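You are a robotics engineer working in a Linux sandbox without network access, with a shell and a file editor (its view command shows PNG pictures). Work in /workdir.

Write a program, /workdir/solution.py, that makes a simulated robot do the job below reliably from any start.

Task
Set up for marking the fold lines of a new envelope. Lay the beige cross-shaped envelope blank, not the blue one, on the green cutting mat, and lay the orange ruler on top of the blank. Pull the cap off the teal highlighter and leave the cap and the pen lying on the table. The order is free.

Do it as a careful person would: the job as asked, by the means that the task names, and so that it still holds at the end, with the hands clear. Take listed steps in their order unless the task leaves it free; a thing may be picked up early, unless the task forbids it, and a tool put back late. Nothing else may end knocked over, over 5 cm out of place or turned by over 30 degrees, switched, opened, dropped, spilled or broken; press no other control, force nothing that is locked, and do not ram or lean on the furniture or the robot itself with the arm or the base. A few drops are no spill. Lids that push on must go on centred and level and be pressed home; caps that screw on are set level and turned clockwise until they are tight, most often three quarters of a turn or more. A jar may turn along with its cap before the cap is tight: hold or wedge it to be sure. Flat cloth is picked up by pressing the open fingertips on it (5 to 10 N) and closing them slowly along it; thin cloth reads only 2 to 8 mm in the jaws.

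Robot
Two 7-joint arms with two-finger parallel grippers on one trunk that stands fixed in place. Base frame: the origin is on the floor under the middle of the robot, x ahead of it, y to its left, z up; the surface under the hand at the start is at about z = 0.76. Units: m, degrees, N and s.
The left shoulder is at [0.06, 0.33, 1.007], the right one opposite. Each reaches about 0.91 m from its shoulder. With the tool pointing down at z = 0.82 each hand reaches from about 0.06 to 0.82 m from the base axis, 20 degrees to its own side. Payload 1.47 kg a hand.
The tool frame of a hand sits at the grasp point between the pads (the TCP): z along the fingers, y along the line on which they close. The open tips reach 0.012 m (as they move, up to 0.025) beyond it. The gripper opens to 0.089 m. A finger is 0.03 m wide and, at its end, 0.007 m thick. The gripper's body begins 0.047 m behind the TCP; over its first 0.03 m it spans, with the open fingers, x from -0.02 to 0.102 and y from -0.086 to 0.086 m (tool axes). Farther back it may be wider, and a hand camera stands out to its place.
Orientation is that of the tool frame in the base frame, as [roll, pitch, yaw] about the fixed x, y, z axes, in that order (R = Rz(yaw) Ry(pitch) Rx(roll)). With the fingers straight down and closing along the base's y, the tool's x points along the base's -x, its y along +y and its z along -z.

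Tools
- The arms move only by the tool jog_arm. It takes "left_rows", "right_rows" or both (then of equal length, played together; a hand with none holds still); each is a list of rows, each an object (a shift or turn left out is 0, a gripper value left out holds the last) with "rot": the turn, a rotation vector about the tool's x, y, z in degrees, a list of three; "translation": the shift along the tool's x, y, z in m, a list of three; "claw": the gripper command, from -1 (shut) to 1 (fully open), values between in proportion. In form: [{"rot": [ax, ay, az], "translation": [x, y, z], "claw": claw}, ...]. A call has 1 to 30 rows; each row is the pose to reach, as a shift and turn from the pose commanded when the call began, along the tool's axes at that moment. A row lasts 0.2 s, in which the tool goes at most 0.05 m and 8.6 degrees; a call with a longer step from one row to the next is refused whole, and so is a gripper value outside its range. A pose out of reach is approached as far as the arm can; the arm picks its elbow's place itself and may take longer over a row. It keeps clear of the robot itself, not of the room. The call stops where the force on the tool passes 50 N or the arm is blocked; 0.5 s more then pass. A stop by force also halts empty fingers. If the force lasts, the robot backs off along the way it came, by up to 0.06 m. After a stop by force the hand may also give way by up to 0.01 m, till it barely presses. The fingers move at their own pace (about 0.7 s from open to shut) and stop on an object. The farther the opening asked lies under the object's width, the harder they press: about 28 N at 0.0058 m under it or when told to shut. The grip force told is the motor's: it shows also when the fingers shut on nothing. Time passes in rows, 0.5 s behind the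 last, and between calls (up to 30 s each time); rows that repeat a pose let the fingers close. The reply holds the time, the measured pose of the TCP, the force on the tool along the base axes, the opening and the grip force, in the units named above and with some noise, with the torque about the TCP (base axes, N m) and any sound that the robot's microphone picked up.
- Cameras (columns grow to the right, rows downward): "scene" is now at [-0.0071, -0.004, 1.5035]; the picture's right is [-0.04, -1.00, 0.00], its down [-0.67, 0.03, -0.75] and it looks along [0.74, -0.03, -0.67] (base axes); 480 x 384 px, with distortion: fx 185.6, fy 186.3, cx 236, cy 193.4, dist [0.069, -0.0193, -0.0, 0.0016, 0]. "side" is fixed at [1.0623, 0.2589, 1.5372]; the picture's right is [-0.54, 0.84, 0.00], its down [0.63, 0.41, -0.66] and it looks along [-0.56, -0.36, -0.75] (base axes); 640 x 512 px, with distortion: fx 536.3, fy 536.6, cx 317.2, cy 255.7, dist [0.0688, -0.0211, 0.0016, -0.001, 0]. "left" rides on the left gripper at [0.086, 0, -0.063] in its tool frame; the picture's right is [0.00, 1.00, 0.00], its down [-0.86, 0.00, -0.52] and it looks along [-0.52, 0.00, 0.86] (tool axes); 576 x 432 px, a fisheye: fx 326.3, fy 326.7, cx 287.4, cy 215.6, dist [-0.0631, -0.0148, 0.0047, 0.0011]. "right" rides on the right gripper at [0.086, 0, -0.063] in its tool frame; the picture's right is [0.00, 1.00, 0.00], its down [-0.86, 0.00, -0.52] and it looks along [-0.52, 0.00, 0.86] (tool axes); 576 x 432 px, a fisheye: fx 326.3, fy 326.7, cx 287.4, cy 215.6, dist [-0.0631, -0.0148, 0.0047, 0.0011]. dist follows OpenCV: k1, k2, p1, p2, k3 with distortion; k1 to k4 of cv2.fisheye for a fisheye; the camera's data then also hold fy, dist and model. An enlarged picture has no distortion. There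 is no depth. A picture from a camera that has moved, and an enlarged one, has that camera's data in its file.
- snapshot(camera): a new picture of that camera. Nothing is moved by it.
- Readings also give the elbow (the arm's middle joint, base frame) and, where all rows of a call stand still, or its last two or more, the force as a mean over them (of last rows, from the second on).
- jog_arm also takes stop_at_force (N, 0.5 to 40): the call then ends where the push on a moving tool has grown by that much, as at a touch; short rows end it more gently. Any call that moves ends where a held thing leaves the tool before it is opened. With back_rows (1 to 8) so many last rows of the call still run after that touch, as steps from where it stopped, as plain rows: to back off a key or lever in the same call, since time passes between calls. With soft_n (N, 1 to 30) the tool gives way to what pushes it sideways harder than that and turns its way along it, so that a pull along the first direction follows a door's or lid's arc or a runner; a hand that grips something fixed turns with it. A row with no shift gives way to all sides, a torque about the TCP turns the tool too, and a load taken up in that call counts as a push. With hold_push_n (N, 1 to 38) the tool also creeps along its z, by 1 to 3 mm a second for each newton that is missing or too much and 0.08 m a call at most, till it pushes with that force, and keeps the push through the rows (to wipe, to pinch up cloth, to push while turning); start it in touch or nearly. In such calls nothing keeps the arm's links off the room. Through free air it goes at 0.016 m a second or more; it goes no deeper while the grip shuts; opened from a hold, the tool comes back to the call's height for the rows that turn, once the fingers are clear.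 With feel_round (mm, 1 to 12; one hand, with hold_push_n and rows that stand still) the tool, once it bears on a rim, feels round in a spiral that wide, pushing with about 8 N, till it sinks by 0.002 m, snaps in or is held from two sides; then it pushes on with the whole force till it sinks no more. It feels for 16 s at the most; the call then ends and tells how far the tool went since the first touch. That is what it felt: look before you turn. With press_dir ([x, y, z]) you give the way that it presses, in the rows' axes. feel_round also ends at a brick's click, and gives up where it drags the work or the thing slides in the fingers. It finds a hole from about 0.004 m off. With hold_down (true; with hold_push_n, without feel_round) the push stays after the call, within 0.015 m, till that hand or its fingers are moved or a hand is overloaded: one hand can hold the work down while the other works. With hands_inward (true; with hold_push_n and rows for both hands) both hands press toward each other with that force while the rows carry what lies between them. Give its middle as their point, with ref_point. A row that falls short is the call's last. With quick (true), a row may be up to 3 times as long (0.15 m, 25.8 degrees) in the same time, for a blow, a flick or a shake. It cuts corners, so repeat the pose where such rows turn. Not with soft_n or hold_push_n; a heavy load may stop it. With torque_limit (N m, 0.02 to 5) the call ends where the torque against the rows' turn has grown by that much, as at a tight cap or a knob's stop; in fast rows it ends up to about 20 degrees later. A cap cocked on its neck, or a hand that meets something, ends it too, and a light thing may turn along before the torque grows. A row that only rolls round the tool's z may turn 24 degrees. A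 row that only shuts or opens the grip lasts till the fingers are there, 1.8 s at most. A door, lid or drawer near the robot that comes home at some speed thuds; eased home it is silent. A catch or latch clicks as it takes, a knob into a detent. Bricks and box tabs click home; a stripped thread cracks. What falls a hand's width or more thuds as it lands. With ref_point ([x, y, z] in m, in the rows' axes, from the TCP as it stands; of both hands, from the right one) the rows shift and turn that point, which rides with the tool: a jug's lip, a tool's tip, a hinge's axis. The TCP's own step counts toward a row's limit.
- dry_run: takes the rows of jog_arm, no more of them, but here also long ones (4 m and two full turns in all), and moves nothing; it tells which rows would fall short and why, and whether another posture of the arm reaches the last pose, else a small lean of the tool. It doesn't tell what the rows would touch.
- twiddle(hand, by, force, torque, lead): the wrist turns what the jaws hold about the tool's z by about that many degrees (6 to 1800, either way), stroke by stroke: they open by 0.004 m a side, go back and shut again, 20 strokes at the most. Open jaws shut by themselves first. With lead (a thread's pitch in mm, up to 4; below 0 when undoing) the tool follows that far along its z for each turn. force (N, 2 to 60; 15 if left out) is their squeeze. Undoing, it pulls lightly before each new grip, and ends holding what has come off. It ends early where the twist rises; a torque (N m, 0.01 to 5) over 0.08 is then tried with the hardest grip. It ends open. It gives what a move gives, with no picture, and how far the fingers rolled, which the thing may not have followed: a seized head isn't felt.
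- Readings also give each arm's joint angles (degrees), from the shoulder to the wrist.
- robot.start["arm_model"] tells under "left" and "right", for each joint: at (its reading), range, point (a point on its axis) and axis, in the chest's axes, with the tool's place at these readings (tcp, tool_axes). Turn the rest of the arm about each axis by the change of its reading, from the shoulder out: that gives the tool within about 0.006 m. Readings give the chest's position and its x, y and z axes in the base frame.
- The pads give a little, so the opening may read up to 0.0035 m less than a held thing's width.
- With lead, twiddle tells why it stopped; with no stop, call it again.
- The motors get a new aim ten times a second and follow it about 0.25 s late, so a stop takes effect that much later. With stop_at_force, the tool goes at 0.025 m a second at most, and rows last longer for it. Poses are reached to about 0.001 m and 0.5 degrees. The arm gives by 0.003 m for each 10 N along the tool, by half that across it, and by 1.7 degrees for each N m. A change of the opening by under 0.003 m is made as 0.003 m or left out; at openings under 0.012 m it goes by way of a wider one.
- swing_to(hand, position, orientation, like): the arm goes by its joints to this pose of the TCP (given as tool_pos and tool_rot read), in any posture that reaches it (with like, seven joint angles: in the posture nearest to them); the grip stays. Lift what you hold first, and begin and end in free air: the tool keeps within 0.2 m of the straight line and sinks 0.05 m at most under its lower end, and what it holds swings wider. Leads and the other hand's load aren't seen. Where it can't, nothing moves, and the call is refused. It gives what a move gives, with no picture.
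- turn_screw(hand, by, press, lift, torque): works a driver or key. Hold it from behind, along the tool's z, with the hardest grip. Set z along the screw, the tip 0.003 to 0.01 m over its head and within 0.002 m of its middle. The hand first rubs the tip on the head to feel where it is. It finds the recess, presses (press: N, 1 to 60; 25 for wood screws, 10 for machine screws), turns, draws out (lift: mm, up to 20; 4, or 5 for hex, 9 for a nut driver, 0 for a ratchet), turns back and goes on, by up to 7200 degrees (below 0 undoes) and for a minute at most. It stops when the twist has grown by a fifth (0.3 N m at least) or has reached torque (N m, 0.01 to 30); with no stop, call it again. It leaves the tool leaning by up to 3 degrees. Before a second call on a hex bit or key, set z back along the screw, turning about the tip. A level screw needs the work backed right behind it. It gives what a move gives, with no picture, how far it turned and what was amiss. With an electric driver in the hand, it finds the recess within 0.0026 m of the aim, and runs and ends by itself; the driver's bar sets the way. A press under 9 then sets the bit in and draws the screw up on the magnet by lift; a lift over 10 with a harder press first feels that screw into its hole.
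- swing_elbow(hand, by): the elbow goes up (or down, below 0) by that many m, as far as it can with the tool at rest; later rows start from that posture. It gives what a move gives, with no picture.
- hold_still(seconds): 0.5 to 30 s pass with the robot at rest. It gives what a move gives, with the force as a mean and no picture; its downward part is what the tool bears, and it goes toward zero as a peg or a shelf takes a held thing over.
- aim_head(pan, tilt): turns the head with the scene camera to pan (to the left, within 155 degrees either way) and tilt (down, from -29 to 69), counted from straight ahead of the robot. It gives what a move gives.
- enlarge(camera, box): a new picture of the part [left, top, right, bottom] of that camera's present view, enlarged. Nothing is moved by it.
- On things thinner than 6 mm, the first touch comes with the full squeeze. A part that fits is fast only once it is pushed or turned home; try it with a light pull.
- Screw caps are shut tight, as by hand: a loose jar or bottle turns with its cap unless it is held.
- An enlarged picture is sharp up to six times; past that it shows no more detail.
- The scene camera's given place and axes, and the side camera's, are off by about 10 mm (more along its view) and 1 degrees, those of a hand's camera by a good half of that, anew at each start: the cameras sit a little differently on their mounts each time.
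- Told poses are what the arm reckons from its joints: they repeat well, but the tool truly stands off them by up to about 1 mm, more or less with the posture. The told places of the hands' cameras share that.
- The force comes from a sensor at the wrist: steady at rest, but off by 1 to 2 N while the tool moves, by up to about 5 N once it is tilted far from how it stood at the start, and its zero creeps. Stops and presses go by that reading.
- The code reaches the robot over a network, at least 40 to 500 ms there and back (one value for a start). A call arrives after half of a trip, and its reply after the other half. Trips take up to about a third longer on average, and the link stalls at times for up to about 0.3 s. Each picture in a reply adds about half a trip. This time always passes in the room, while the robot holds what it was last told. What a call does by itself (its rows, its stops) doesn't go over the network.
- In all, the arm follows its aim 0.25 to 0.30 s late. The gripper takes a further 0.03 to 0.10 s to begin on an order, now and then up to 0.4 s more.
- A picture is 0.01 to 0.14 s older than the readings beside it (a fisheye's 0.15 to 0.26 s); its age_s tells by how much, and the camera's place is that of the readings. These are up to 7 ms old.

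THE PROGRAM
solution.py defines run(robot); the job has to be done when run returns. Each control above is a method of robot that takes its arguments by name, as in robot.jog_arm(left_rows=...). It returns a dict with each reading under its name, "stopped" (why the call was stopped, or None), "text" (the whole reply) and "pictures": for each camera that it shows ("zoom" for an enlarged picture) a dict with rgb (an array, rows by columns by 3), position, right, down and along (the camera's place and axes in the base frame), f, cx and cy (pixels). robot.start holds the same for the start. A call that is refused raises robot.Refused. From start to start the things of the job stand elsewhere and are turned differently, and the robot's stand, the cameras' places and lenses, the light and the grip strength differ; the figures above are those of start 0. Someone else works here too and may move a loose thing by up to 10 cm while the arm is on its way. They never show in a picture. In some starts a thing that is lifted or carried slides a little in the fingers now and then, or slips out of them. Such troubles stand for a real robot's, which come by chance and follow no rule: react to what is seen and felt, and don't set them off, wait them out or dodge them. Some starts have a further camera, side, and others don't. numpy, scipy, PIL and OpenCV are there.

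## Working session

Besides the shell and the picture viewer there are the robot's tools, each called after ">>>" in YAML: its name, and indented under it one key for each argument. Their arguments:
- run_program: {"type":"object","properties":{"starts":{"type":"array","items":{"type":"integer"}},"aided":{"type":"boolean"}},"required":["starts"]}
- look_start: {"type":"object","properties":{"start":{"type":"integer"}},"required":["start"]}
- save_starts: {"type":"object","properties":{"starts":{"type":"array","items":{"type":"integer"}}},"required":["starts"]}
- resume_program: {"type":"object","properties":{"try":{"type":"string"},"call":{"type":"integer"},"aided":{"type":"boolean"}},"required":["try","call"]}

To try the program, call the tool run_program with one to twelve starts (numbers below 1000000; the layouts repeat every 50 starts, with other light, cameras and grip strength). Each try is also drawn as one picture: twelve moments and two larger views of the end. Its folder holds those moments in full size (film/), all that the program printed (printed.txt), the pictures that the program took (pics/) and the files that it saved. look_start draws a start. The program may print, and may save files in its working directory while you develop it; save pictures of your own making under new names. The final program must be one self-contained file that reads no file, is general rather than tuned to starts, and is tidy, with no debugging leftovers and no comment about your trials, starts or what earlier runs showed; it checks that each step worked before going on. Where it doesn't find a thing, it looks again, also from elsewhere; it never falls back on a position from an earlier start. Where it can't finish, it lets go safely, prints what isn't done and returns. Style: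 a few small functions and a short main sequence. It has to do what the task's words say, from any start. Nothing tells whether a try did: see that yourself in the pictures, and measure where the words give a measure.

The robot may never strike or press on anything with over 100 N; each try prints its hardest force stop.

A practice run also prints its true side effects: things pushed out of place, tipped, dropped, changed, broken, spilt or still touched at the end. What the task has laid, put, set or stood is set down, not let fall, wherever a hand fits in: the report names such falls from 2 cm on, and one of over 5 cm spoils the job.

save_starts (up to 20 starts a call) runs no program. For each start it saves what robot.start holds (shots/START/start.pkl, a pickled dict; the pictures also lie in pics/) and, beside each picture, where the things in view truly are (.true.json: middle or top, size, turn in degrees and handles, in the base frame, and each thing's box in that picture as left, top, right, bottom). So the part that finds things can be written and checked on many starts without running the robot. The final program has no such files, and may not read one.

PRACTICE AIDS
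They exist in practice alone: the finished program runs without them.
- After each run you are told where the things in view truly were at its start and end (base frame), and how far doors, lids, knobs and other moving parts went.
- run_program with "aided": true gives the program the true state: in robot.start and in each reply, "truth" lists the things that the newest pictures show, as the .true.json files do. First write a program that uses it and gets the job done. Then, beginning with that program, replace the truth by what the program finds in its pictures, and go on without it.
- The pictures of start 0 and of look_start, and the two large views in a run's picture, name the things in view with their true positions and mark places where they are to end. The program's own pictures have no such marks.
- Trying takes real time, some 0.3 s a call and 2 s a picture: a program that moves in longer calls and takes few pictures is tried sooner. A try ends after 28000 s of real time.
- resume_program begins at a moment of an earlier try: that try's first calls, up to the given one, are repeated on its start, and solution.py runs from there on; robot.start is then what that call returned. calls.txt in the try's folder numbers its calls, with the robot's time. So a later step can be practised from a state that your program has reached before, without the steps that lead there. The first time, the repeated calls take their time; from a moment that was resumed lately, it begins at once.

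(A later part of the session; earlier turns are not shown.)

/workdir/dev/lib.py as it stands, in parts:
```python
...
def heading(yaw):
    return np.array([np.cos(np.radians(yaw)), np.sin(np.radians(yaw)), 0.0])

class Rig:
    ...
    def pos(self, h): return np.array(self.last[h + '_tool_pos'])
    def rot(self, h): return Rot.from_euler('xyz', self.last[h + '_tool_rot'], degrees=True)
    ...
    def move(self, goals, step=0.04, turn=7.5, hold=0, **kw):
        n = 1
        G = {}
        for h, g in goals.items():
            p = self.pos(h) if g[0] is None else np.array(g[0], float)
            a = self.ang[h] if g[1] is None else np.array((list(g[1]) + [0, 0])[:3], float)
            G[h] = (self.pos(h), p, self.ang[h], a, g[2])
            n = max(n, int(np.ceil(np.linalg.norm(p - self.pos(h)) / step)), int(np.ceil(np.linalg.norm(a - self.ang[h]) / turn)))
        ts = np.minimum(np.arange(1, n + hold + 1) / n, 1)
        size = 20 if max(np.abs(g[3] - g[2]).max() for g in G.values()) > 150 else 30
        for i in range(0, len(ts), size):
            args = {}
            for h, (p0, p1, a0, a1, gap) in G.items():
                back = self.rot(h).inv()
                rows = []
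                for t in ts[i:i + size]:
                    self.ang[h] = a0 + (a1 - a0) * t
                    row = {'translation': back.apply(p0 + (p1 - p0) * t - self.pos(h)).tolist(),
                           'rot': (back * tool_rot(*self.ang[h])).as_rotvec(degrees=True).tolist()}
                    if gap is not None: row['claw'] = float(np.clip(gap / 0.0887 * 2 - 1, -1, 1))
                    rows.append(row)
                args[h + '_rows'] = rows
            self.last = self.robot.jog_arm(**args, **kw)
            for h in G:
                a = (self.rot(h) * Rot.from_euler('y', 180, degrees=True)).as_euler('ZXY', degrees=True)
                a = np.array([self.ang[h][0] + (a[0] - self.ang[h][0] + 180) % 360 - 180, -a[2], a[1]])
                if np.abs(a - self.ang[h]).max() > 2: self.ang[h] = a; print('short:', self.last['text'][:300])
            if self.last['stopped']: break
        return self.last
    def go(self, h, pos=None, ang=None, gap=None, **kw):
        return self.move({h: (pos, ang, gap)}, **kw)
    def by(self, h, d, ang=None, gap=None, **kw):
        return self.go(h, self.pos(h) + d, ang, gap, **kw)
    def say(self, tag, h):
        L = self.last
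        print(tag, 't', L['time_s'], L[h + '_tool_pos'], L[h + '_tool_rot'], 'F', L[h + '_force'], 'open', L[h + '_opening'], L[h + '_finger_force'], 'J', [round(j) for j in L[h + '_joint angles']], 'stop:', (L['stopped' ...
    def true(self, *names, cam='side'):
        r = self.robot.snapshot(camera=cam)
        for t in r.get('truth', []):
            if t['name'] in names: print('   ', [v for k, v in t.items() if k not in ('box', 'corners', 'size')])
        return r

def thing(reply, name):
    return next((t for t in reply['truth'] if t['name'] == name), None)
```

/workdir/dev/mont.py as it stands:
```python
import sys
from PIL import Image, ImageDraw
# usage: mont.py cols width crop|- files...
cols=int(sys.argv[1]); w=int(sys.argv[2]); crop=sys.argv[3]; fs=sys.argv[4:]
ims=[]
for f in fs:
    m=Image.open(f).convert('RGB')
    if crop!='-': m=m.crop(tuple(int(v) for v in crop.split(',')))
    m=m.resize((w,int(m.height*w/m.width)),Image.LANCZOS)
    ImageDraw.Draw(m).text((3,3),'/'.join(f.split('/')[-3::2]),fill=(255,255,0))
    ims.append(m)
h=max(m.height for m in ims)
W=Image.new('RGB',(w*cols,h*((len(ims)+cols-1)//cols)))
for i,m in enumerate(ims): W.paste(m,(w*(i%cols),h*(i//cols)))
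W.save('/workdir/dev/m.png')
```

>>> run_program:
  starts: [0]
  aided: true

```text
start 0: the program ran to its end; ended at 94 s after 62 calls; force stops 0; side effects: none; picture: runs/007_start0/film.png
truly, at the start (base frame, m): envelope blank middle [0.504, 0.267, 0.761], its own corners [[0.375, 0.338, 0.76], [0.357, 0.254, 0.76], [0.642, 0.2, 0.765], [0.657, 0.272, 0.765]], 100% lying open; green mat top [0.5, 0.0, 0.762], turned 0.0 degrees; ruler middle [0.829, -0.095, 0.761], turned 92.0 degrees; highlighter middle [0.47, -0.23, 0.768], turned -89.0 degrees; cutting mat middle [0.5, 0.0, 0.761], turned 0.0 degrees; highlighter cap middle [0.469, -0.183, 0.769], turned 91.0 degrees; glue nozzle middle [0.783, -0.34, 0.935], turned to 0.0 degrees (shut 0.0, open 180.0); long thin paper wedge middle [0.747, 0.169, 0.76], its own corners [[0.703, 0.192, 0.76], [0.699, 0.179, 0.76], [0.794, 0.151, 0.76], [0.793, 0.155, 0.76]], 100% lying open; right table drawer middle [0.487, -0.37, 0.664], slid to 0.0 (shut 0.0, open 0.31); long wide paper wedge middle [0.76, 0.176, 0.76], its own corners [[0.716, 0.208, 0.761], [0.703, 0.194, 0.76], [0.81, 0.151, 0.761], [0.716, 0.208, 0.761]], 100% lying open; finished envelope middle [0.667, -0.441, 0.761], its own corners [[0.555, -0.406, 0.76], [0.561, -0.492, 0.76], [0.644, -0.48, 0.761], [0.639, -0.406, 0.761]], 52% lying open; paper scrap middle [0.781, 0.172, 0.76], its own corners [[0.775, 0.176, 0.76], [0.775, 0.176, 0.76], [0.783, 0.167, 0.76], [0.783, 0.178, 0.76]], 100% lying open; paper scrap middle [0.779, 0.192, 0.76], its own corners [[0.772, 0.196, 0.76], [0.764, 0.187, 0.76], [0.79, 0.193, 0.76], [0.79, 0.193, 0.76]], 100% lying open; paper strip middle [0.781, 0.184, 0.76], its own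 corners [[0.753, 0.184, 0.76], [0.753, 0.184, 0.76], [0.804, 0.184, 0.76], [0.788, 0.191, 0.76]], 100% lying open; glue bottle middle [0.783, -0.34, 0.842], turned -90.0 degrees; paper strip middle [0.786, 0.216, 0.76], its own corners [[0.766, 0.233, 0.76], [0.793, 0.192, 0.76], [0.808, 0.201, 0.76], [0.777, 0.239, 0.76]], 100% lying open
truly, at the end (base frame, m): envelope blank middle [0.504, 0.267, 0.761], its own corners [[0.375, 0.338, 0.76], [0.357, 0.254, 0.76], [0.642, 0.2, 0.765], [0.657, 0.272, 0.765]], 100% lying open; green mat top [0.5, 0.0, 0.762], turned 0.0 degrees; ruler middle [0.731, -0.095, 0.762], turned 93.0 degrees; highlighter middle [0.47, -0.23, 0.768], turned -89.0 degrees; cutting mat middle [0.5, 0.0, 0.761], turned 0.0 degrees; highlighter cap middle [0.469, -0.183, 0.769], turned 91.0 degrees; glue nozzle middle [0.783, -0.34, 0.935], turned to 0.0 degrees (shut 0.0, open 180.0); glue bottle middle [0.783, -0.34, 0.842], turned -90.0 degrees; long thin paper wedge middle [0.747, 0.169, 0.76], its own corners [[0.703, 0.192, 0.76], [0.699, 0.179, 0.76], [0.794, 0.151, 0.76], [0.793, 0.155, 0.76]], 100% lying open; left table drawer middle [0.487, 0.37, 0.664], slid to 0.0 (shut 0.0, open 0.31); long wide paper wedge middle [0.76, 0.176, 0.76], its own corners [[0.716, 0.208, 0.761], [0.703, 0.194, 0.76], [0.81, 0.151, 0.761], [0.716, 0.208, 0.761]], 100% lying open; paper scrap middle [0.781, 0.172, 0.76], its own corners [[0.775, 0.176, 0.76], [0.775, 0.176, 0.76], [0.783, 0.167, 0.76], [0.783, 0.178, 0.76]], 100% lying open; paper strip middle [0.92, -0.023, 0.76], its own corners [[0.912, 0.0, 0.76], [0.914, -0.046, 0.76], [0.927, -0.046, 0.76], [0.925, 0.0, 0.76]], 100% lying open; paper strip middle [0.781, 0.184, 0.76], its own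 corners [[0.753, 0.184, 0.76], [0.753, 0.184, 0.76], [0.804, 0.184, 0.76], [0.788, 0.191, 0.76]], 100% lying open; paper scrap middle [0.808, 0.172, 0.76], its own corners [[0.797, 0.174, 0.76], [0.803, 0.166, 0.76], [0.803, 0.166, 0.76], [0.816, 0.174, 0.76]], 100% lying open; paper scrap middle [0.779, 0.192, 0.76], its own corners [[0.772, 0.196, 0.76], [0.764, 0.187, 0.76], [0.79, 0.193, 0.76], [0.79, 0.193, 0.76]], 100% lying open
truly, parts that move: glue nozzle turns from 0 (shut) to 180 (open) degrees: 0 at the start, 0 to 0 on the way, 0 at the end; right table drawer slides from 0 (shut) to 310 (open) mm: 0 at the start, 0 to 0 on the way, 0 at the end; left table drawer slides from 0 (shut) to 310 (open) mm: 0 at the start, 0 to 0 on the way, 0 at the end; ink pad lid turns from 0 (shut) to 125 (open) degrees: -0 at the start, -0 to -0 on the way, -0 at the end
 hand): the held thing left the tool; the comma
    ['ruler', [0.727, -0.099, 0.762], 93.0, 0, [0.76, 0.763]]
    ['ruler', [0.727, -0.099, 0.762], 93.0, 0, [0.76, 0.763]]
touch t 64.1 [0.7246, -0.0182, 0.7901] [-179.5, -14.5, -51.3] F [-0.3, -0.2, 1.7] open 0.0 21.8 J [39, 73, -29, 36, 14, 71, 77] stop: stopped in row 2 (right hand): the force on the tool changed by as muc
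    ['ruler', [0.731, -0.095, 0.762], 93.0, 0, [0.76, 0.763]]
short: time_s: 68.4
left_tool_pos: [0.3599, 0.4801, 0.9998]
left_tool_rot: [-180.0, 0.0, 0.4]
left_force: [0.1, -0.1, 0.1]
left_moment: [0.01, 0.0, -0.01]
left_opening: 0.0799
left_finger_force: 0.1
left_joint angles: [-20.1, -27.6, -5.5, 137.6, -2.7, 70.0, -23.7]
left_elbow: [-0.0261, 0.304, 1.2908]
right
touch t 71.9 [0.7268, -0.0243, 0.7858] [-179.9, -14.6, -52.0] F [-0.3, -0.1, 0.9] open 0.05 0.2 J [35, 73, -19, 35, 4, 71, 80] stop: stopped in row 6 (right hand): the force on the tool changed by as muc
grip t 73.5 [0.7275, -0.0247, 0.7899] [-179.6, -14.7, -52.0] F [-1.4, -0.8, 5.4] open 0.0 22.0 J [35, 72, -19, 36, 4, 70, 80] stop: 
lift t 74.9 [0.7272, -0.0245, 0.8088] [-179.9, -14.6, -52.0] F [-0.3, 0.1, 0.4] open 0.0 20.0 J [34, 72, -19, 32, 4, 74, 80] stop: stopped in row 3 (right hand): the held thing left the tool; the comma
    ['ruler', [0.729, -0.096, 0.762], 94.0, 0, [0.76, 0.763]]
    ['ruler', [0.729, -0.096, 0.762], 94.0, 0, [0.76, 0.763]]
touch t 85.9 [0.727, -0.024, 0.7902] [-180.0, -14.5, -52.0] F [0.0, 0.2, 1.5] open 0.0 21.8 J [34, 73, -18, 33, 3, 72, 80] stop: stopped in row 2 (right hand): the force on the tool changed by as muc
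    ['ruler', [0.731, -0.095, 0.762], 93.0, 0, [0.76, 0.763]]
short: time_s: 90.6
left_tool_pos: [0.3601, 0.4799, 0.9995]
left_tool_rot: [-180.0, 0.0, 0.4]
left_force: [0.1, -0.1, 0.1]
left_moment: [0.02, 0.01, 0.0]
left_opening: 0.0799
left_finger_force: 0.0
left_joint angles: [-20.1, -27.6, -5.5, 137.6, -2.7, 70.0, -23.7]
left_elbow: [-0.0261, 0.304, 1.2908]
right_
reach t 90.6 [0.7391, -0.0394, 0.8661] [-179.7, -11.7, -41.9] F [0.1, 0.2, 0.3] open 0.05 0.2 J [30, 72, -14, 23, 3, 81, 67] stop: 
time_s: 90.6
left_tool_pos: [0.3601, 0.4799, 0.9995]
left_to right joints allow a turn about the tool's z of: [110.0, -250.0]
chest position: [-0.0002, -0.0002, 1.0069]
chest axes: [[1.0, 0.0, 0.0], [0.0, 1.0, 0.0], [0.0, 0.0, 1.0]]
head pan, tilt: [-2.4, 41.8]
back t 93.5 [0.5999, -0.0988, 0.979] [180.0, -0.2, -0.2] F [0.1, 0.2, 0.2] open 0.05 0.0 J [28, 23, -6, 86, 2, 72, 22] stop:
```

```bash
cd /workdir; for R in $(ls -d runs/* | tail -1); do echo $R; cat $R/printed.txt | sed 's/stopped in row.*/touch/' | head -c 2000; done
```

```text
runs/007_start0
    ['ruler', [0.829, -0.095, 0.761], 92.0, 0, [0.76, 0.763]]
far t 9.9 [0.8551, -0.0922, 0.7988] [-179.9, -34.8, 2.2] F [-0.1, 0.0, -0.4] open 0.07 0.0 J [34, 76, -37, 47, 36, 32, 6] stop: 
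touch t 12.3 [0.8557, -0.092, 0.7839] [-179.9, -34.9, 2.3] F [-0.5, 0.1, 0.9] open 0.07 0.0 J [34, 78, -36, 46, 36, 31, 6] stop: touch
hook t 15.3 [0.7256, -0.096, 0.7866] [179.9, -35.3, 2.0] F [1.7, -0.1, 3.9] open 0.07 0.9 J [51, 52, -32, 96, 41, 8, -5] stop: 
    ['ruler', [0.728, -0.099, 0.762], 91.0, 0, [0.76, 0.763]]
short: time_s: 19.8
left_tool_pos: [0.3599, 0.4802, 0.9998]
left_tool_rot: [-180.0, 0.0, 0.4]
left_force: [-0.1, -0.1, 0.0]
left_moment: [0.01, -0.01, 0.0]
left_opening: 0.0799
left_finger_force: 0.0
left_joint angles: [-20.1, -27.6, -5.5, 137.6, -2.7, 70.0, -23.7]
left_elbow: [-0.0261, 0.304, 1.2908]
righ
touch t 24.8 [0.7264, -0.0207, 0.786] [-180.0, -14.5, -51.1] F [0.3, 0.3, 0.7] open 0.05 0.0 J [39, 76, -35, 32, 20, 73, 76] stop: touch
grip t 26.4 [0.7264, -0.0208, 0.7901] [-179.7, -14.5, -51.1] F [0.3, 0.1, 4.5] open 0.0 22.0 J [39, 75, -35, 34, 20, 72, 75] stop: 
lift t 27.6 [0.7268, -0.0205, 0.8122] [-179.8, -14.5, -51.1] F [0.1, -0.1, 0.2] open 0.0 21.9 J [38, 74, -35, 31, 20, 75, 75] stop: touch
    ['ruler', [0.726, -0.1, 0.762], 92.0, 0, [0.76, 0.763]]
    ['ruler', [0.726, -0.1, 0.762], 92.0, 0, [0.76, 0.763]]
touch t 40.5 [0.7268, -0.0204, 0.7901] [-179.9, -14.5, -51.1] F [-0.3, -0.1, 0.7] open 0.0 22.0 J [38, 76, -33, 32, 18, 73, 76] stop: touch
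    ['ruler', [0.728, -0.099, 0.762], 92.0, 0, [0.76, 0.763]]
short: time_s: 44.8
left_tool_pos: [0.3599, 0.4801, 0.9998]
left_tool_rot: [-180.0, 0.0, 0.4]
left_force: [-0.1, -0.1, 0.1]
left_moment: [0.02, -0.01, 0.0]
left_opening: 0.0799
left_finger_force: 0.0
left_joint angles: [-20.1, -27.6, -5.5, 137.6, -2.7, 70.0, -23.7]
left_elbow: [-0.0261, 0.304, 1.2908]
righ
touch t 50.3 [0.7243, -0.0182, 0.7858] [-179.9, -14.5, -51.6] F [-0.5, 0.1, 1.0] open 0.05 0.2 J [38, 75, -30, 33, 16, 72, 77] stop: touch
```

```bash
cd /workdir; sed -i "s/; print('short:', self.last\['text'\]\[:300\])/; print('short')/" dev/lib.py; cat > dev/e4.py <<'E'
V = np.array
def touch(g, h, z=0.755):
    p = g.pos(h); g.go(h, [p[0], p[1], z], step=0.004, stop_at_force=2)
def ruler(g):
    t = thing(g.true('ruler'), 'ruler'); return V(t['centre']) * [1, 1, 0], t['yaw']
def run(robot):
    g = Rig(robot); h = 'right'
    g.move({'left': ([0.36, 0.48, 1.0], [180], 0.08), 'right': ([0.6, -0.15, 1.0], [-180, -20], 0.07)})
    print(robot.dry_run(right_rows=[{'translation': g.rot(h).inv().apply([0.35, 0, 0]).tolist()}]))
    R, yaw = ruler(g); n = heading(yaw - 90)
    g.go(h, R + 0.028 * n + [0, 0, 0.80], [yaw - 270, -35])
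    touch(g, h); g.say('touch', h)
    g.by(h, -0.14 * n, step=0.012, hold_push_n=3.5, press_dir=g.rot(h).inv().apply([0, 0, -1]).tolist()); g.say('hook', h)
    g.by(h, [0.005, 0, 0.05]); R, yaw = ruler(g)
    for s, lean, hh in ((-0.135, 0, 'left'), (0.135, -20, 'right'), (0.07, 0, 'right')):
        if hh == 'left':
            g.go('right', [0.4, -0.4, 1.0], [-180]); a = (yaw % 180) + 180; P = R - abs(s) * heading(a); lean = 0
            g.go(hh, P + [-0.1, 0, 0.95], [a, lean], 0.05)
        else:
            g.go('left', [0.36, 0.48, 1.0]); a = (yaw % 180) - 180; P = R + 0.3 * 0 + s * heading(a) * (1 if lean == 0 else -1)
            if lean: a -= 0
            g.go(hh, P + [-0.05, 0, 0.95], [a, lean], 0.05)
        h = hh
        g.go(h, P + [0, 0, 0.80]); robot.snapshot(camera=h)
        touch(g, h); g.say('touch', h)
        g.by(h, [0, 0, 0.001], gap=0); g.say('grip', h)
        g.by(h, [-0.01, 0, 0.035], step=0.01); ruler(g)
        g.by(h, [-0.1, 0.0, 0], step=0.025); g.by(h, [0.1, 0, 0], step=0.025); robot.hold_still(seconds=3); g.say('held', h); ruler(g); robot.snapshot(camera=h)
        g.by(h, [0, 0, -0.02]); touch(g, h); g.go(h, gap=0.05); g.by(h, [-0.03, 0, 0.1]); R, yaw = ruler(g)
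E
cat dev/lib.py dev/e4.py > solution.py
```

```text
(no output)
```

>>> run_program:
  starts: [0]
  aided: true

```text
start 0: the program ran to its end; ended at 103 s after 63 calls; force stops 0; side effects: none; picture: runs/008_start0/film.png
truly, at the start (base frame, m): envelope blank middle [0.504, 0.267, 0.761], its own corners [[0.375, 0.338, 0.76], [0.357, 0.254, 0.76], [0.642, 0.2, 0.765], [0.657, 0.272, 0.765]], 100% lying open; green mat top [0.5, 0.0, 0.762], turned 0.0 degrees; ruler middle [0.829, -0.095, 0.761], turned 92.0 degrees; highlighter middle [0.47, -0.23, 0.768], turned -89.0 degrees; cutting mat middle [0.5, 0.0, 0.761], turned 0.0 degrees; highlighter cap middle [0.469, -0.183, 0.769], turned 91.0 degrees; glue nozzle middle [0.783, -0.34, 0.935], turned to 0.0 degrees (shut 0.0, open 180.0); long thin paper wedge middle [0.747, 0.169, 0.76], its own corners [[0.703, 0.192, 0.76], [0.699, 0.179, 0.76], [0.794, 0.151, 0.76], [0.793, 0.155, 0.76]], 100% lying open; right table drawer middle [0.487, -0.37, 0.664], slid to 0.0 (shut 0.0, open 0.31); long wide paper wedge middle [0.76, 0.176, 0.76], its own corners [[0.716, 0.208, 0.761], [0.703, 0.194, 0.76], [0.81, 0.151, 0.761], [0.716, 0.208, 0.761]], 100% lying open; finished envelope middle [0.667, -0.441, 0.761], its own corners [[0.555, -0.406, 0.76], [0.561, -0.492, 0.76], [0.644, -0.48, 0.761], [0.639, -0.406, 0.761]], 52% lying open; paper scrap middle [0.781, 0.172, 0.76], its own corners [[0.775, 0.176, 0.76], [0.775, 0.176, 0.76], [0.783, 0.167, 0.76], [0.783, 0.178, 0.76]], 100% lying open; paper scrap middle [0.779, 0.192, 0.76], its own corners [[0.772, 0.196, 0.76], [0.764, 0.187, 0.76], [0.79, 0.193, 0.76], [0.79, 0.193, 0.76]], 100% lying open; paper strip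 middle [0.781, 0.184, 0.76], its own corners [[0.753, 0.184, 0.76], [0.753, 0.184, 0.76], [0.804, 0.184, 0.76], [0.788, 0.191, 0.76]], 100% lying open; glue bottle middle [0.783, -0.34, 0.842], turned -90.0 degrees; paper strip middle [0.786, 0.216, 0.76], its own corners [[0.766, 0.233, 0.76], [0.793, 0.192, 0.76], [0.808, 0.201, 0.76], [0.777, 0.239, 0.76]], 100% lying open
truly, at the end (base frame, m): envelope blank middle [0.504, 0.267, 0.761], its own corners [[0.375, 0.338, 0.76], [0.357, 0.254, 0.76], [0.642, 0.2, 0.765], [0.657, 0.272, 0.765]], 100% lying open; green mat top [0.5, 0.0, 0.762], turned 0.0 degrees; ruler middle [0.706, -0.098, 0.762], turned 94.0 degrees; highlighter middle [0.47, -0.23, 0.768], turned -89.0 degrees; glue nozzle middle [0.783, -0.34, 0.935], turned to 0.0 degrees (shut 0.0, open 180.0); glue bottle middle [0.783, -0.34, 0.842], turned -90.0 degrees; highlighter cap middle [0.469, -0.183, 0.769], turned 91.0 degrees; cutting mat middle [0.5, 0.0, 0.761], turned 0.0 degrees; finished envelope middle [0.667, -0.441, 0.761], its own corners [[0.555, -0.406, 0.76], [0.561, -0.492, 0.76], [0.644, -0.48, 0.761], [0.639, -0.406, 0.761]], 52% lying open; bone folder middle [0.875, -0.375, 0.763], turned -8.0 degrees; paper strip middle [0.92, -0.023, 0.76], its own corners [[0.912, 0.0, 0.76], [0.914, -0.046, 0.76], [0.927, -0.046, 0.76], [0.925, 0.0, 0.76]], 100% lying open; right table drawer middle [0.487, -0.37, 0.664], slid to 0.0 (shut 0.0, open 0.31); pencil middle [0.89, -0.432, 0.764], turned -4.0 degrees; long thin paper wedge middle [0.747, 0.169, 0.76], its own corners [[0.703, 0.192, 0.76], [0.699, 0.179, 0.76], [0.794, 0.151, 0.76], [0.793, 0.155, 0.76]], 100% lying open; left table drawer middle [0.487, 0.37, 0.664], slid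 to 0.0 (shut 0.0, open 0.31); paper scrap middle [0.781, 0.172, 0.76], its own corners [[0.775, 0.176, 0.76], [0.775, 0.176, 0.76], [0.783, 0.167, 0.76], [0.783, 0.178, 0.76]], 100% lying open
truly, parts that move: glue nozzle turns from 0 (shut) to 180 (open) degrees: 0 at the start, 0 to 0 on the way, 0 at the end; right table drawer slides from 0 (shut) to 310 (open) mm: 0 at the start, 0 to 0 on the way, 0 at the end; left table drawer slides from 0 (shut) to 310 (open) mm: 0 at the start, 0 to 0 on the way, 0 at the end; ink pad lid turns from 0 (shut) to 125 (open) degrees: -0 at the start, -0 to -0 on the way, -0 at the end
pictures': {}}
    ['ruler', [0.829, -0.095, 0.761], 92.0, 0, [0.76, 0.763]]
touch t 12.3 [0.8563, -0.0929, 0.784] [-180.0, -35.4, 1.9] F [0.0, 0.0, 0.7] open 0.07 0.4 J [34, 78, -36, 46, 35, 30, 7] stop: stopped in row 7 (right hand): the force on the tool changed by as muc
hook t 15.6 [0.7168, -0.0969, 0.7839] [-180.0, -35.2, 1.9] F [2.0, 0.2, 3.7] open 0.07 0.7 J [51, 50, -31, 99, 41, 6, -5] stop: 
    ['ruler', [0.699, -0.099, 0.762], 92.0, 0, [0.76, 0.763]]
touch t 29.1 [0.6944, 0.0351, 0.7822] [-179.8, -0.1, 92.1] F [-0.3, 0.2, 0.9] open 0.05 0.0 J [14, 63, 21, 54, -20, 67, 125] stop: stopped in row 7 (left hand): the force on the tool changed by as much
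grip t 30.7 [0.6941, 0.0351, 0.7867] [179.9, 0.2, 92.1] F [-1.9, 0.4, 5.3] open 0.0 22.5 J [14, 62, 22, 55, -20, 66, 125] stop: 
    ['ruler', [0.698, -0.099, 0.762], 92.0, 0, [0.76, 0.763]]
held t 37.0 [0.6862, 0.0356, 0.8063] [180.0, -0.3, 92.0] F [-0.1, 0.0, 0.0] open 0.0 20.2 J [15, 58, 19, 58, -18, 67, 125] stop: 
    ['ruler', [0.698, -0.099, 0.762], 92.0, 0, [0.76, 0.763]]
    ['ruler', [0.703, -0.099, 0.762], 92.0, 0, [0.76, 0.763]]
touch t 59.6 [0.6942, 0.0354, 0.7871] [179.8, -20.0, 92.1] F [-0.4, -0.3, 0.8] open 0.05 0.4 J [175, -89, -93, 53, -74, 74, -46] stop: stopped in row 7 (right hand): the force on the tool changed by as muc
grip t 61.4 [0.6951, 0.0348, 0.791] [179.8, -20.0, 92.1] F [-0.1, -0.1, 1.5] open 0.0 21.8 J [175, -89, -92, 52, -73, 74, -46] stop: stopped in row 1 (right hand): the held thing left the tool; the comma
    ['ruler', [0.698, -0.1, 0.762], 94.0, 0, [0.76, 0.763]]
held t 66.8 [0.6847, 0.0351, 0.8263] [-179.9, -20.0, 92.0] F [-0.3, -0.1, 0.7] open 0.0 22.6 J [173, -86, -92, 56, -72, 76, -44] stop: 
    ['ruler', [0.698, -0.1, 0.762], 94.0, 0, [0.76, 0.763]]
    ['ruler', [0.701, -0.099, 0.762], 93.0, 0, [0.76, 0.763]]
touch t 86.4 [0.7048, -0.1691, 0.7831] [179.9, 0.0, 93.3] F [-0.2, 0.3, 0.9] open 0.05 0.0 J [156, -80, -100, 68, -77, 84, -50] stop: stopped in row 6 (right hand): the force on the tool changed by as muc
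grip t 88.0 [0.7047, -0.1691, 0.7874] [179.9, -0.1, 92.7] F [-0.6, -0.3, 5.4] open 0.0 21.8 J [156, -80, -100, 68, -77, 84, -50] stop: 
    ['ruler', [0.7, -0.099, 0.762], 93.0, 0, [0.76, 0.763]]
held t 92.9 [0.6992, -0.1694, 0.8034] [-179.4, -0.1, 92.7] F [0.2, 0.1, 0.1] open 0.0 22.3 J [156, -78, -100, 69, -74, 85, -50] stop: 
    ['ruler', [0.7, -0.099, 0.762], 93.0, 0, [0.76, 0.763]]
    ['ruler', [0.706, -0.098, 0.762], 94.0, 0, [0.76, 0.763]]
```

```bash
cd /workdir; for R in $(ls -d runs/* | tail -1); do echo $R; cat $R/printed.txt | sed 's/stopped in row.*/touch/' | head -c 2600; done
```

```text
runs/008_start0
{'stopped': None, 'text': 'right hand would fall short: row 1 (row 1: the arm is stretched; short by 0.141 m and 0.0 degrees; no clear posture reaches the last pose from here)', 'right hand would fall short': 'row 1 (row 1: the arm is stretched; short by 0.141 m and 0.0 degrees; no clear posture reaches the last pose from here)', 'truth': [{'name': 'envelope blank', 'centre': [0.504, 0.267, 0.761], 'corners': [[0.653, 0.212, 0.766], [0.536, 0.373, 0.76], [0.363, 0.324, 0.76], [0.444, 0.167, 0.761]], 'top_z': 0.766, 'own_corners': [[0.375, 0.338, 0.76], [0.357, 0.254, 0.76], [0.642, 0.2, 0.765], [0.657, 0.272, 0.765]], 'lies_open': 1.0}, {'name': 'green mat', 'top': [0.5, 0.0, 0.762], 'size': [0.28, 0.2], 'yaw': 0.0}, {'name': 'ruler', 'centre': [0.829, -0.095, 0.761], 'size': [0.31, 0.028, 0.003], 'yaw': 92.0, 'tilt': 0, 'foot_top_z': [0.76, 0.763]}, {'name': 'highlighter', 'centre': [0.47, -0.23, 0.768], 'size': [0.016, 0.028, 0.1], 'yaw': -89.0, 'tilt': 90, 'foot_top_z': [0.76, 0.776]}, {'name': 'highlighter cap', 'centre': [0.469, -0.183, 0.769], 'size': [0.018, 0.025, 0.041], 'yaw': 91.0, 'tilt': 90, 'foot_top_z': [0.76, 0.778]}, {'name': 'glue nozzle',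 'centre': [0.783, -0.34, 0.935], 'handles': [[0.783, -0.34, 0.931]], 'moves': 'turns', 'axis': [0.0, 0.0, 1.0], 'pivot': [0.783, -0.34, 0.93], 'now': 0.0, 'shut_open': [0.0, 180.0]}, {'name': 'cutting mat', 'centre': [0.5, 0.0, 0.761], 'size': [0.3, 0.222, 0.002], 'yaw': 0.0, 'tilt': 0, 'foot_top_z': [0.76, 0.762]}, {'name': 'glue bottle', 'centre': [0.783, -0.34, 0.842], 'size': [0.077, 0.037, 0.164], 'yaw': -90.0, 'tilt': 0, 'foot_top_z': [0.76, 0.923]}, {'name': 'left table drawer', 'centre': [0.487, 0.37, 0.664], 'handles': [[0.298, 0.37, 0.675]], 'moves': 'slides', 'axis': [-1.0, 0.0, 0.0], 'now': 0.0, 'shut_open': [0.0, 0.31]}, {'name': 'finished envelope', 'centre': [0.667, -0.441, 0.761], 'corners': [[0.749, -0.492, 0.76], [0.741, -0.38, 0.76], [0.555, -0.406, 0.76], [0.561, -0.492, 0.76]], 'top_z': 0.762, 'own_corners': [[0.555, -0.406, 0.76], [0.561, -0.492, 0.76], [0.644, -0.48, 0.761], [0.639, -0.406, 0.761]], 'lies_open': 0.52}, {'name': 'right table drawer', 'centre': [0.487, -0.37, 0.664], 'handles': [[0.298, -0.37, 0.675]], 'moves': 'slides', 'axis': [-1.0, 0.0, 0.0], 'now': 0.0, 'shut_open': [0.0, 0.31]}, {'name': 'paper strip', 'centre': [0.92, -0.023, 0.76], 'corners': [[0.927, -0.046, 0.76], [0.925, 0.0, 0.76], [0.912, 0.0, 0.76], [0.914, -0.046, 0.76]], 'top_z': 0.76, 'own_corners': [[0.912, 0.0, 0.76], [0.914, -0.046, 0.76], [0.927, -0.046, 0.76], [0.925, 0.0, 0.76]], 'lies_open'
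```

```bash
cd /workdir; cat > dev/e5.py <<'E'
V = np.array
def touch(g, h, z=0.755):
    p = g.pos(h); g.go(h, [p[0], p[1], z], step=0.004, stop_at_force=2)
def ruler(g):
    t = thing(g.true('ruler'), 'ruler'); return V(t['centre']) * [1, 1, 0], t['yaw']
def s(g, tag, h='right'):
    L = g.last; print(tag, L[h + '_tool_pos'][2], L[h + '_force'][2], L[h + '_opening'], L[h + '_finger_force'], (L['stopped'] or '')[30:60], end=' | ')
def run(robot):
    g = Rig(robot); h = 'right'
    g.move({'left': ([0.36, 0.48, 1.0], [180], 0.08), 'right': ([0.36, -0.48, 1.0], [-180], 0.04)})
    g.last = robot.swing_to(hand=h, position=[0.36, -0.48, 1.0], orientation=[180, 0, 0], like=[-27, -28, 0, 137, 0, 70, -27]); g.say('swing', h)
    R, yaw = ruler(g)
    g.go(h, R + [-0.05, -0.05, 0.95], [(yaw + 90) % 180 - 270])
    for i, (off, push, gaps, lean) in enumerate(((0, 6, [0.036, 0.033, 0.030, 0.027], 0), (0, 6, [0.036, 0.033, 0.030, 0.027, 0.024, 0.0], 0), (0.135, 4, [0.0265], 0), (0.135, 4, [0.036, 0.033, 0.030, 0.0265], 25))):
        a = (yaw + 90) % 180 - 270
        sg = -1 if heading(a)[1] > 0 else 1
        P = R + sg * off * heading(a)
        g.go(h, P + [0, 0, 0.803], [a, -sg * lean], 0.04)
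        if i == 0: robot.enlarge(camera='right', box=[200, 250, 380, 385])
        touch(g, h); s(g, 'touch')
        g.go(h, hold=1, hold_push_n=push); s(g, 'push')
        for gap in gaps: g.go(h, gap=gap); s(g, gap)
        if i == 0: robot.enlarge(camera='right', box=[200, 250, 380, 385])
        g.by(h, [0, 0, 0.035], step=0.01); s(g, 'lift'); ruler(g)
        g.by(h, [-0.06, 0.0, 0], step=0.025); g.by(h, [0.06, 0, 0], step=0.025); robot.hold_still(seconds=2); s(g, 'held'); ruler(g)
        g.by(h, [0, 0, -0.02]); touch(g, h); g.go(h, gap=0.04); g.by(h, [0, 0, 0.03]); R, yaw = ruler(g)
E
cat dev/lib.py dev/e5.py > solution.py
```

```text
(no output)
```

>>> run_program:
  starts: [3]
  aided: true

```text
start 3: the program ran to its end; ended at 116 s after 78 calls; force stops 0; side effects: none; picture: runs/009_start3/film.png
truly, at the start (base frame, m): envelope blank middle [0.454, 0.267, 0.761], its own corners [[0.325, 0.338, 0.76], [0.307, 0.254, 0.76], [0.592, 0.2, 0.765], [0.607, 0.272, 0.765]], 100% lying open; green mat top [0.45, 0.001, 0.762], turned 0.0 degrees; ruler middle [0.693, -0.062, 0.761], turned -68.0 degrees; highlighter middle [0.42, -0.23, 0.768], turned -89.0 degrees; highlighter cap middle [0.419, -0.183, 0.769], turned 91.0 degrees; cutting mat middle [0.45, 0.0, 0.761], turned 0.0 degrees; glue nozzle middle [0.733, -0.34, 0.935], turned to 0.0 degrees (shut 0.0, open 180.0); glue bottle middle [0.733, -0.34, 0.842], turned -90.0 degrees; finished envelope middle [0.617, -0.441, 0.761], its own corners [[0.505, -0.406, 0.76], [0.511, -0.492, 0.76], [0.594, -0.48, 0.761], [0.589, -0.406, 0.761]], 52% lying open; right table drawer middle [0.437, -0.37, 0.664], slid to 0.0 (shut 0.0, open 0.31); long thin paper wedge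 middle [0.697, 0.169, 0.76], its own corners [[0.653, 0.192, 0.76], [0.649, 0.179, 0.76], [0.744, 0.151, 0.76], [0.743, 0.155, 0.76]], 100% lying open; long wide paper wedge middle [0.71, 0.176, 0.76], its own corners [[0.666, 0.208, 0.761], [0.653, 0.194, 0.76], [0.76, 0.151, 0.761], [0.666, 0.208, 0.761]], 100% lying open; paper scrap middle [0.731, 0.172, 0.76], its own corners [[0.725, 0.176, 0.76], [0.725, 0.176, 0.76], [0.733, 0.167, 0.76], [0.733, 0.178, 0.76]], 100% lying open; paper scrap middle [0.729, 0.192, 0.76], its own corners [[0.722, 0.196, 0.76], [0.714, 0.187, 0.76], [0.74, 0.193, 0.76], [0.74, 0.193, 0.76]], 100% lying open; paper strip middle [0.731, 0.184, 0.76], its own corners [[0.703, 0.184, 0.76], [0.703, 0.184, 0.76], [0.754, 0.184, 0.76], [0.738, 0.191, 0.76]], 100% lying open; paper strip middle [0.736, 0.216, 0.76], its own corners [[0.716, 0.233, 0.76], [0.743, 0.192, 0.76], [0.758, 0.201, 0.76], [0.727, 0.239, 0.76]], 100% lying open
truly, at the end (base frame, m): envelope blank middle [0.454, 0.267, 0.761], its own corners [[0.325, 0.338, 0.76], [0.307, 0.254, 0.76], [0.592, 0.2, 0.765], [0.607, 0.272, 0.765]], 100% lying open; green mat top [0.45, 0.001, 0.762], turned 0.0 degrees; ruler middle [0.727, -0.121, 0.762], turned -68.0 degrees; highlighter middle [0.42, -0.23, 0.768], turned -89.0 degrees; glue bottle middle [0.733, -0.34, 0.842], turned -90.0 degrees; bone folder middle [0.825, -0.375, 0.763], turned -8.0 degrees; glue nozzle middle [0.733, -0.34, 0.935], turned to 0.0 degrees (shut 0.0, open 180.0); pencil middle [0.84, -0.432, 0.764], turned -4.0 degrees; paper strip middle [0.87, -0.023, 0.76], its own corners [[0.862, 0.0, 0.76], [0.864, -0.046, 0.76], [0.877, -0.046, 0.76], [0.875, 0.0, 0.76]], 100% lying open; finished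 envelope middle [0.617, -0.441, 0.761], its own corners [[0.505, -0.406, 0.76], [0.511, -0.492, 0.76], [0.594, -0.48, 0.761], [0.589, -0.406, 0.761]], 52% lying open; rubber stamp middle [1.025, -0.21, 0.774], turned -82.0 degrees; eraser middle [0.975, -0.4, 0.765], turned -70.0 degrees; pen pot middle [1.08, -0.33, 0.809], turned -90.0 degrees; ink pad middle [1.05, -0.1, 0.766], turned -90.0 degrees; ink pad lid middle [1.052, -0.1, 0.774], turned to -0.0 degrees (shut 0.0, open 125.0); left table drawer middle [0.437, 0.37, 0.664], slid to 0.0 (shut 0.0, open 0.31)
truly, parts that move: glue nozzle turns from 0 (shut) to 180 (open) degrees: 0 at the start, 0 to 0 on the way, 0 at the end; right table drawer slides from 0 (shut) to 310 (open) mm: 0 at the start, 0 to 0 on the way, 0 at the end; left table drawer slides from 0 (shut) to 310 (open) mm: 0 at the start, 0 to 0 on the way, 0 at the end; ink pad lid turns from 0 (shut) to 125 (open) degrees: -0 at the start, -0 to -0 on the way, -0 at the end
swing t 8.3 [0.36, -0.48, 1.0001] [179.9, 0.2, 0.1] F [0.1, 0.0, 0.0] open 0.04 0.0 J [-27, -27, 0, 137, 0, 70, -27] stop: 
    ['ruler', [0.693, -0.062, 0.761], -68.0, 0, [0.76, 0.763]]
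touch 0.7837 0.6 0.04 0.4  the force on the tool changed | push 0.7835 6.6 0.0404 1.6  | 0.036 0.7837 7.5 0.0356 0.1  | 0.033 0.7838 6.7 0.0328 0.1  | 0.03 0.7841 7.4 0.03 0.0  | 0.027 0.7849 8.3 0.0252 6.5  | lift 0.8136 -0.2 0.0272 0.1  |     ['ruler', [0.721, -0.124, 0.762], -68.0, 0, [0.76, 0.763]]
held 0.814 0.1 0.0272 0.1  |     ['ruler', [0.721, -0.124, 0.762], -68.0, 0, [0.76, 0.763]]
    ['ruler', [0.721, -0.124, 0.762], -68.0, 0, [0.76, 0.763]]
touch 0.7834 0.6 0.0404 0.1  the force on the tool changed | push 0.7833 5.4 0.0408 1.7  | 0.036 0.7837 6.2 0.0364 0.0  | 0.033 0.7841 7.2 0.034 0.8  | 0.03 0.7843 6.7 0.0304 1.0  | 0.027 0.7846 7.3 0.0256 5.7  | 0.024 0.786 1.0 0.024 0.1  the held thing left the tool; | 0.0 0.7866 2.7 0.0 22.0  | lift 0.8057 0.1 0.0 22.3  the held thing left the tool; |     ['ruler', [0.726, -0.122, 0.762], -68.0, 0, [0.76, 0.763]]
held 0.8061 0.6 0.0 22.0  |     ['ruler', [0.726, -0.122, 0.762], -68.0, 0, [0.76, 0.763]]
    ['ruler', [0.728, -0.122, 0.762], -68.0, 0, [0.76, 0.763]]
touch 0.7835 0.9 0.04 0.0  the force on the tool changed | push 0.7834 3.1 0.04 0.0  | 0.0265 0.7844 4.6 0.0272 0.2  | lift 0.8155 0.3 0.0268 0.0  |     ['ruler', [0.727, -0.122, 0.762], -68.0, 0, [0.76, 0.763]]
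held 0.8167 0.4 0.0268 0.0  |     ['ruler', [0.727, -0.122, 0.762], -68.0, 0, [0.76, 0.763]]
    ['ruler', [0.728, -0.121, 0.762], -68.0, 0, [0.76, 0.763]]
short
touch 0.7843 1.2 0.04 0.3  the force on the tool changed | push 0.7843 3.0 0.04 0.5  | 0.036 0.7847 3.6 0.0364 0.6  | 0.033 0.7848 3.9 0.0336 1.0  | 0.03 0.785 4.7 0.03 0.6  | 0.0265 0.7851 4.7 0.0268 0.2  | lift 0.8174 0.6 0.0268 0.1  |     ['ruler', [0.726, -0.121, 0.762], -68.0, 0, [0.76, 0.763]]
held 0.8169 0.1 0.0268 0.1  |     ['ruler', [0.726, -0.121, 0.762], -68.0, 0, [0.76, 0.763]]
    ['ruler', [0.727, -0.121, 0.762], -68.0, 0, [0.76, 0.763]]
```

```bash
cd /workdir; R=$(ls -d runs/* | tail -1); cat $R/printed.txt | head -c 1300; python3 dev/mont.py 2 576 - $R/pics/*zoom.png
```

```text
swing t 8.3 [0.36, -0.48, 1.0001] [179.9, 0.2, 0.1] F [0.1, 0.0, 0.0] open 0.04 0.0 J [-27, -27, 0, 137, 0, 70, -27] stop: 
    ['ruler', [0.693, -0.062, 0.761], -68.0, 0, [0.76, 0.763]]
touch 0.7837 0.6 0.04 0.4  the force on the tool changed | push 0.7835 6.6 0.0404 1.6  | 0.036 0.7837 7.5 0.0356 0.1  | 0.033 0.7838 6.7 0.0328 0.1  | 0.03 0.7841 7.4 0.03 0.0  | 0.027 0.7849 8.3 0.0252 6.5  | lift 0.8136 -0.2 0.0272 0.1  |     ['ruler', [0.721, -0.124, 0.762], -68.0, 0, [0.76, 0.763]]
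held 0.814 0.1 0.0272 0.1  |     ['ruler', [0.721, -0.124, 0.762], -68.0, 0, [0.76, 0.763]]
    ['ruler', [0.721, -0.124, 0.762], -68.0, 0, [0.76, 0.763]]
touch 0.7834 0.6 0.0404 0.1  the force on the tool changed | push 0.7833 5.4 0.0408 1.7  | 0.036 0.7837 6.2 0.0364 0.0  | 0.033 0.7841 7.2 0.034 0.8  | 0.03 0.7843 6.7 0.0304 1.0  | 0.027 0.7846 7.3 0.0256 5.7  | 0.024 0.786 1.0 0.024 0.1  the held thing left the tool; | 0.0 0.7866 2.7 0.0 22.0  | lift 0.8057 0.1 0.0 22.3  the held thing left the tool; |     ['ruler', [0.726, -0.122, 0.762], -68.0, 0, [0.76, 0.763]]
held 0.8061 0.6 0.0 22.0  |     ['ruler', [0.726, -0.122, 0.762], -68.0, 0, [0.76, 0.763]]
    ['ruler', [0.728, -0.122, 0.762], -68.0, 0, [0.76, 0.763]]
touch 0.7835 0.9 0.04 0.0  the force on the tool changed | push 0.7834 3.1 0.04 
```

View /workdir/dev/m.png

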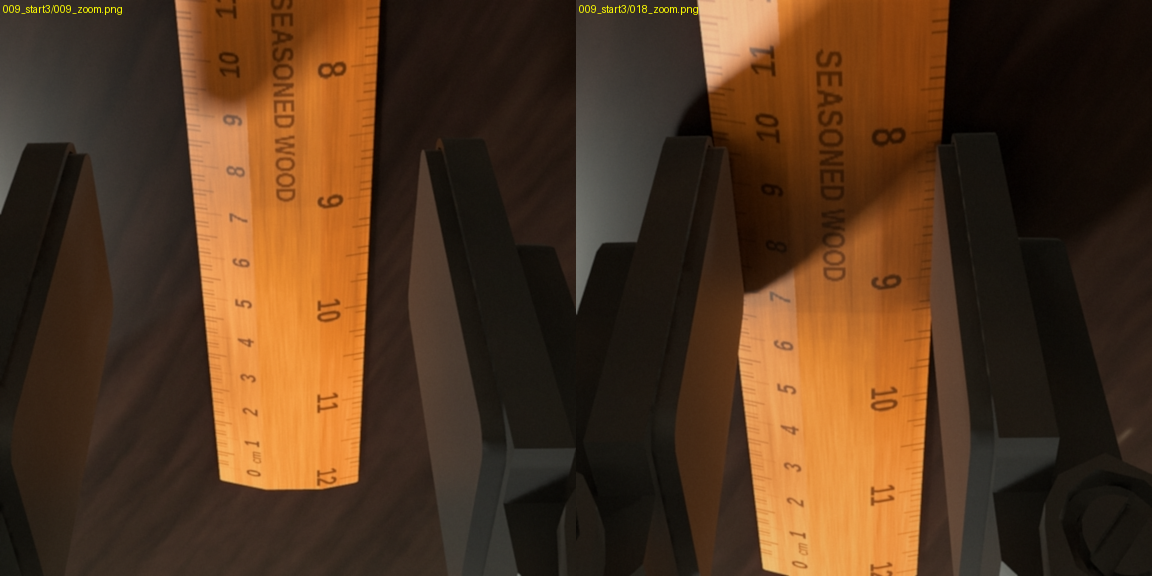

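```bash
cd /workdir; cat > dev/e6.py <<'E'
V = np.array
def touch(g, h, z=0.755):
    p = g.pos(h); g.go(h, [p[0], p[1], z], step=0.004, stop_at_force=2)
def ruler(g):
    t = thing(g.robot.snapshot(camera='right'), 'ruler'); return V(t['centre']), t['yaw']
def s(g, tag, h='right'):
    L = g.last; print(tag, round(1000 * L[h + '_tool_pos'][2] - 760, 1), L[h + '_force'][2], round(1000 * L[h + '_opening'], 1), L[h + '_finger_force'], 'LEFT' if 'left the' in (L['stopped'] or '') else '', end='|')
def run(robot):
    g = Rig(robot); h = 'right'
    g.move({'left': ([0.36, 0.48, 1.0], [180], 0.08), 'right': ([0.36, -0.48, 1.0], [-180], 0.04)})
    g.last = robot.swing_to(hand=h, position=[0.36, -0.48, 1.0], orientation=[180, 0, 0], like=[-27, -28, 0, 137, 0, 70, -27])
    g.go(h, [0.56, -0.1, 0.92], [-107])
    g.go(h, [0.6, -0.08, 0.84], [-107]); R, yaw = ruler(g)
    for push, gap, lean, side, hp in ((6, .025, 0, 0, 1), (6, .022, 0, 0, 1), (15, .026, 0, 0, 0), (15, .024, 0, 0, 0), (15, .021, 0, 0, 1), (15, 0, 0, 0, 1), (25, .024, 0, 0, 1),
                                      (8, .025, -5, 0, 0), (8, .025, -20, 0, 0), (8, .025, -45, 0, 0), (15, .023, -30, 0, 1), (8, .025, 0, 2, 0), (8, .025, 0, -2, 0), (15, .023, 0, 1.2, 1), (15, .023, 0, -1.2, 1)):
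        a = yaw % 180 - 180
        g.go(h, [R[0], R[1], 0.797], [a, lean, side], 0.036)
        touch(g, h); print((push, gap, lean, side, hp), end=' ')
        pd = g.rot(h).inv().apply([0, 0, -1]).tolist()
        g.go(h, hold=3, hold_push_n=push, press_dir=pd); s(g, 'p')
        g.go(h, gap=0.03)
        g.go(h, gap=gap, **(dict(hold=1, hold_push_n=push, press_dir=pd) if hp else {})); s(g, 'c')
        g.by(h, [0, 0, 0.018], step=0.004); s(g, 'l'); R, yaw = ruler(g); print(R[2])
        touch(g, h); g.go(h, gap=0.04); g.by(h, [0, 0, 0.012]); R, yaw = ruler(g)
E
cat dev/lib.py dev/e6.py > solution.py
```

```text
(no output)
```

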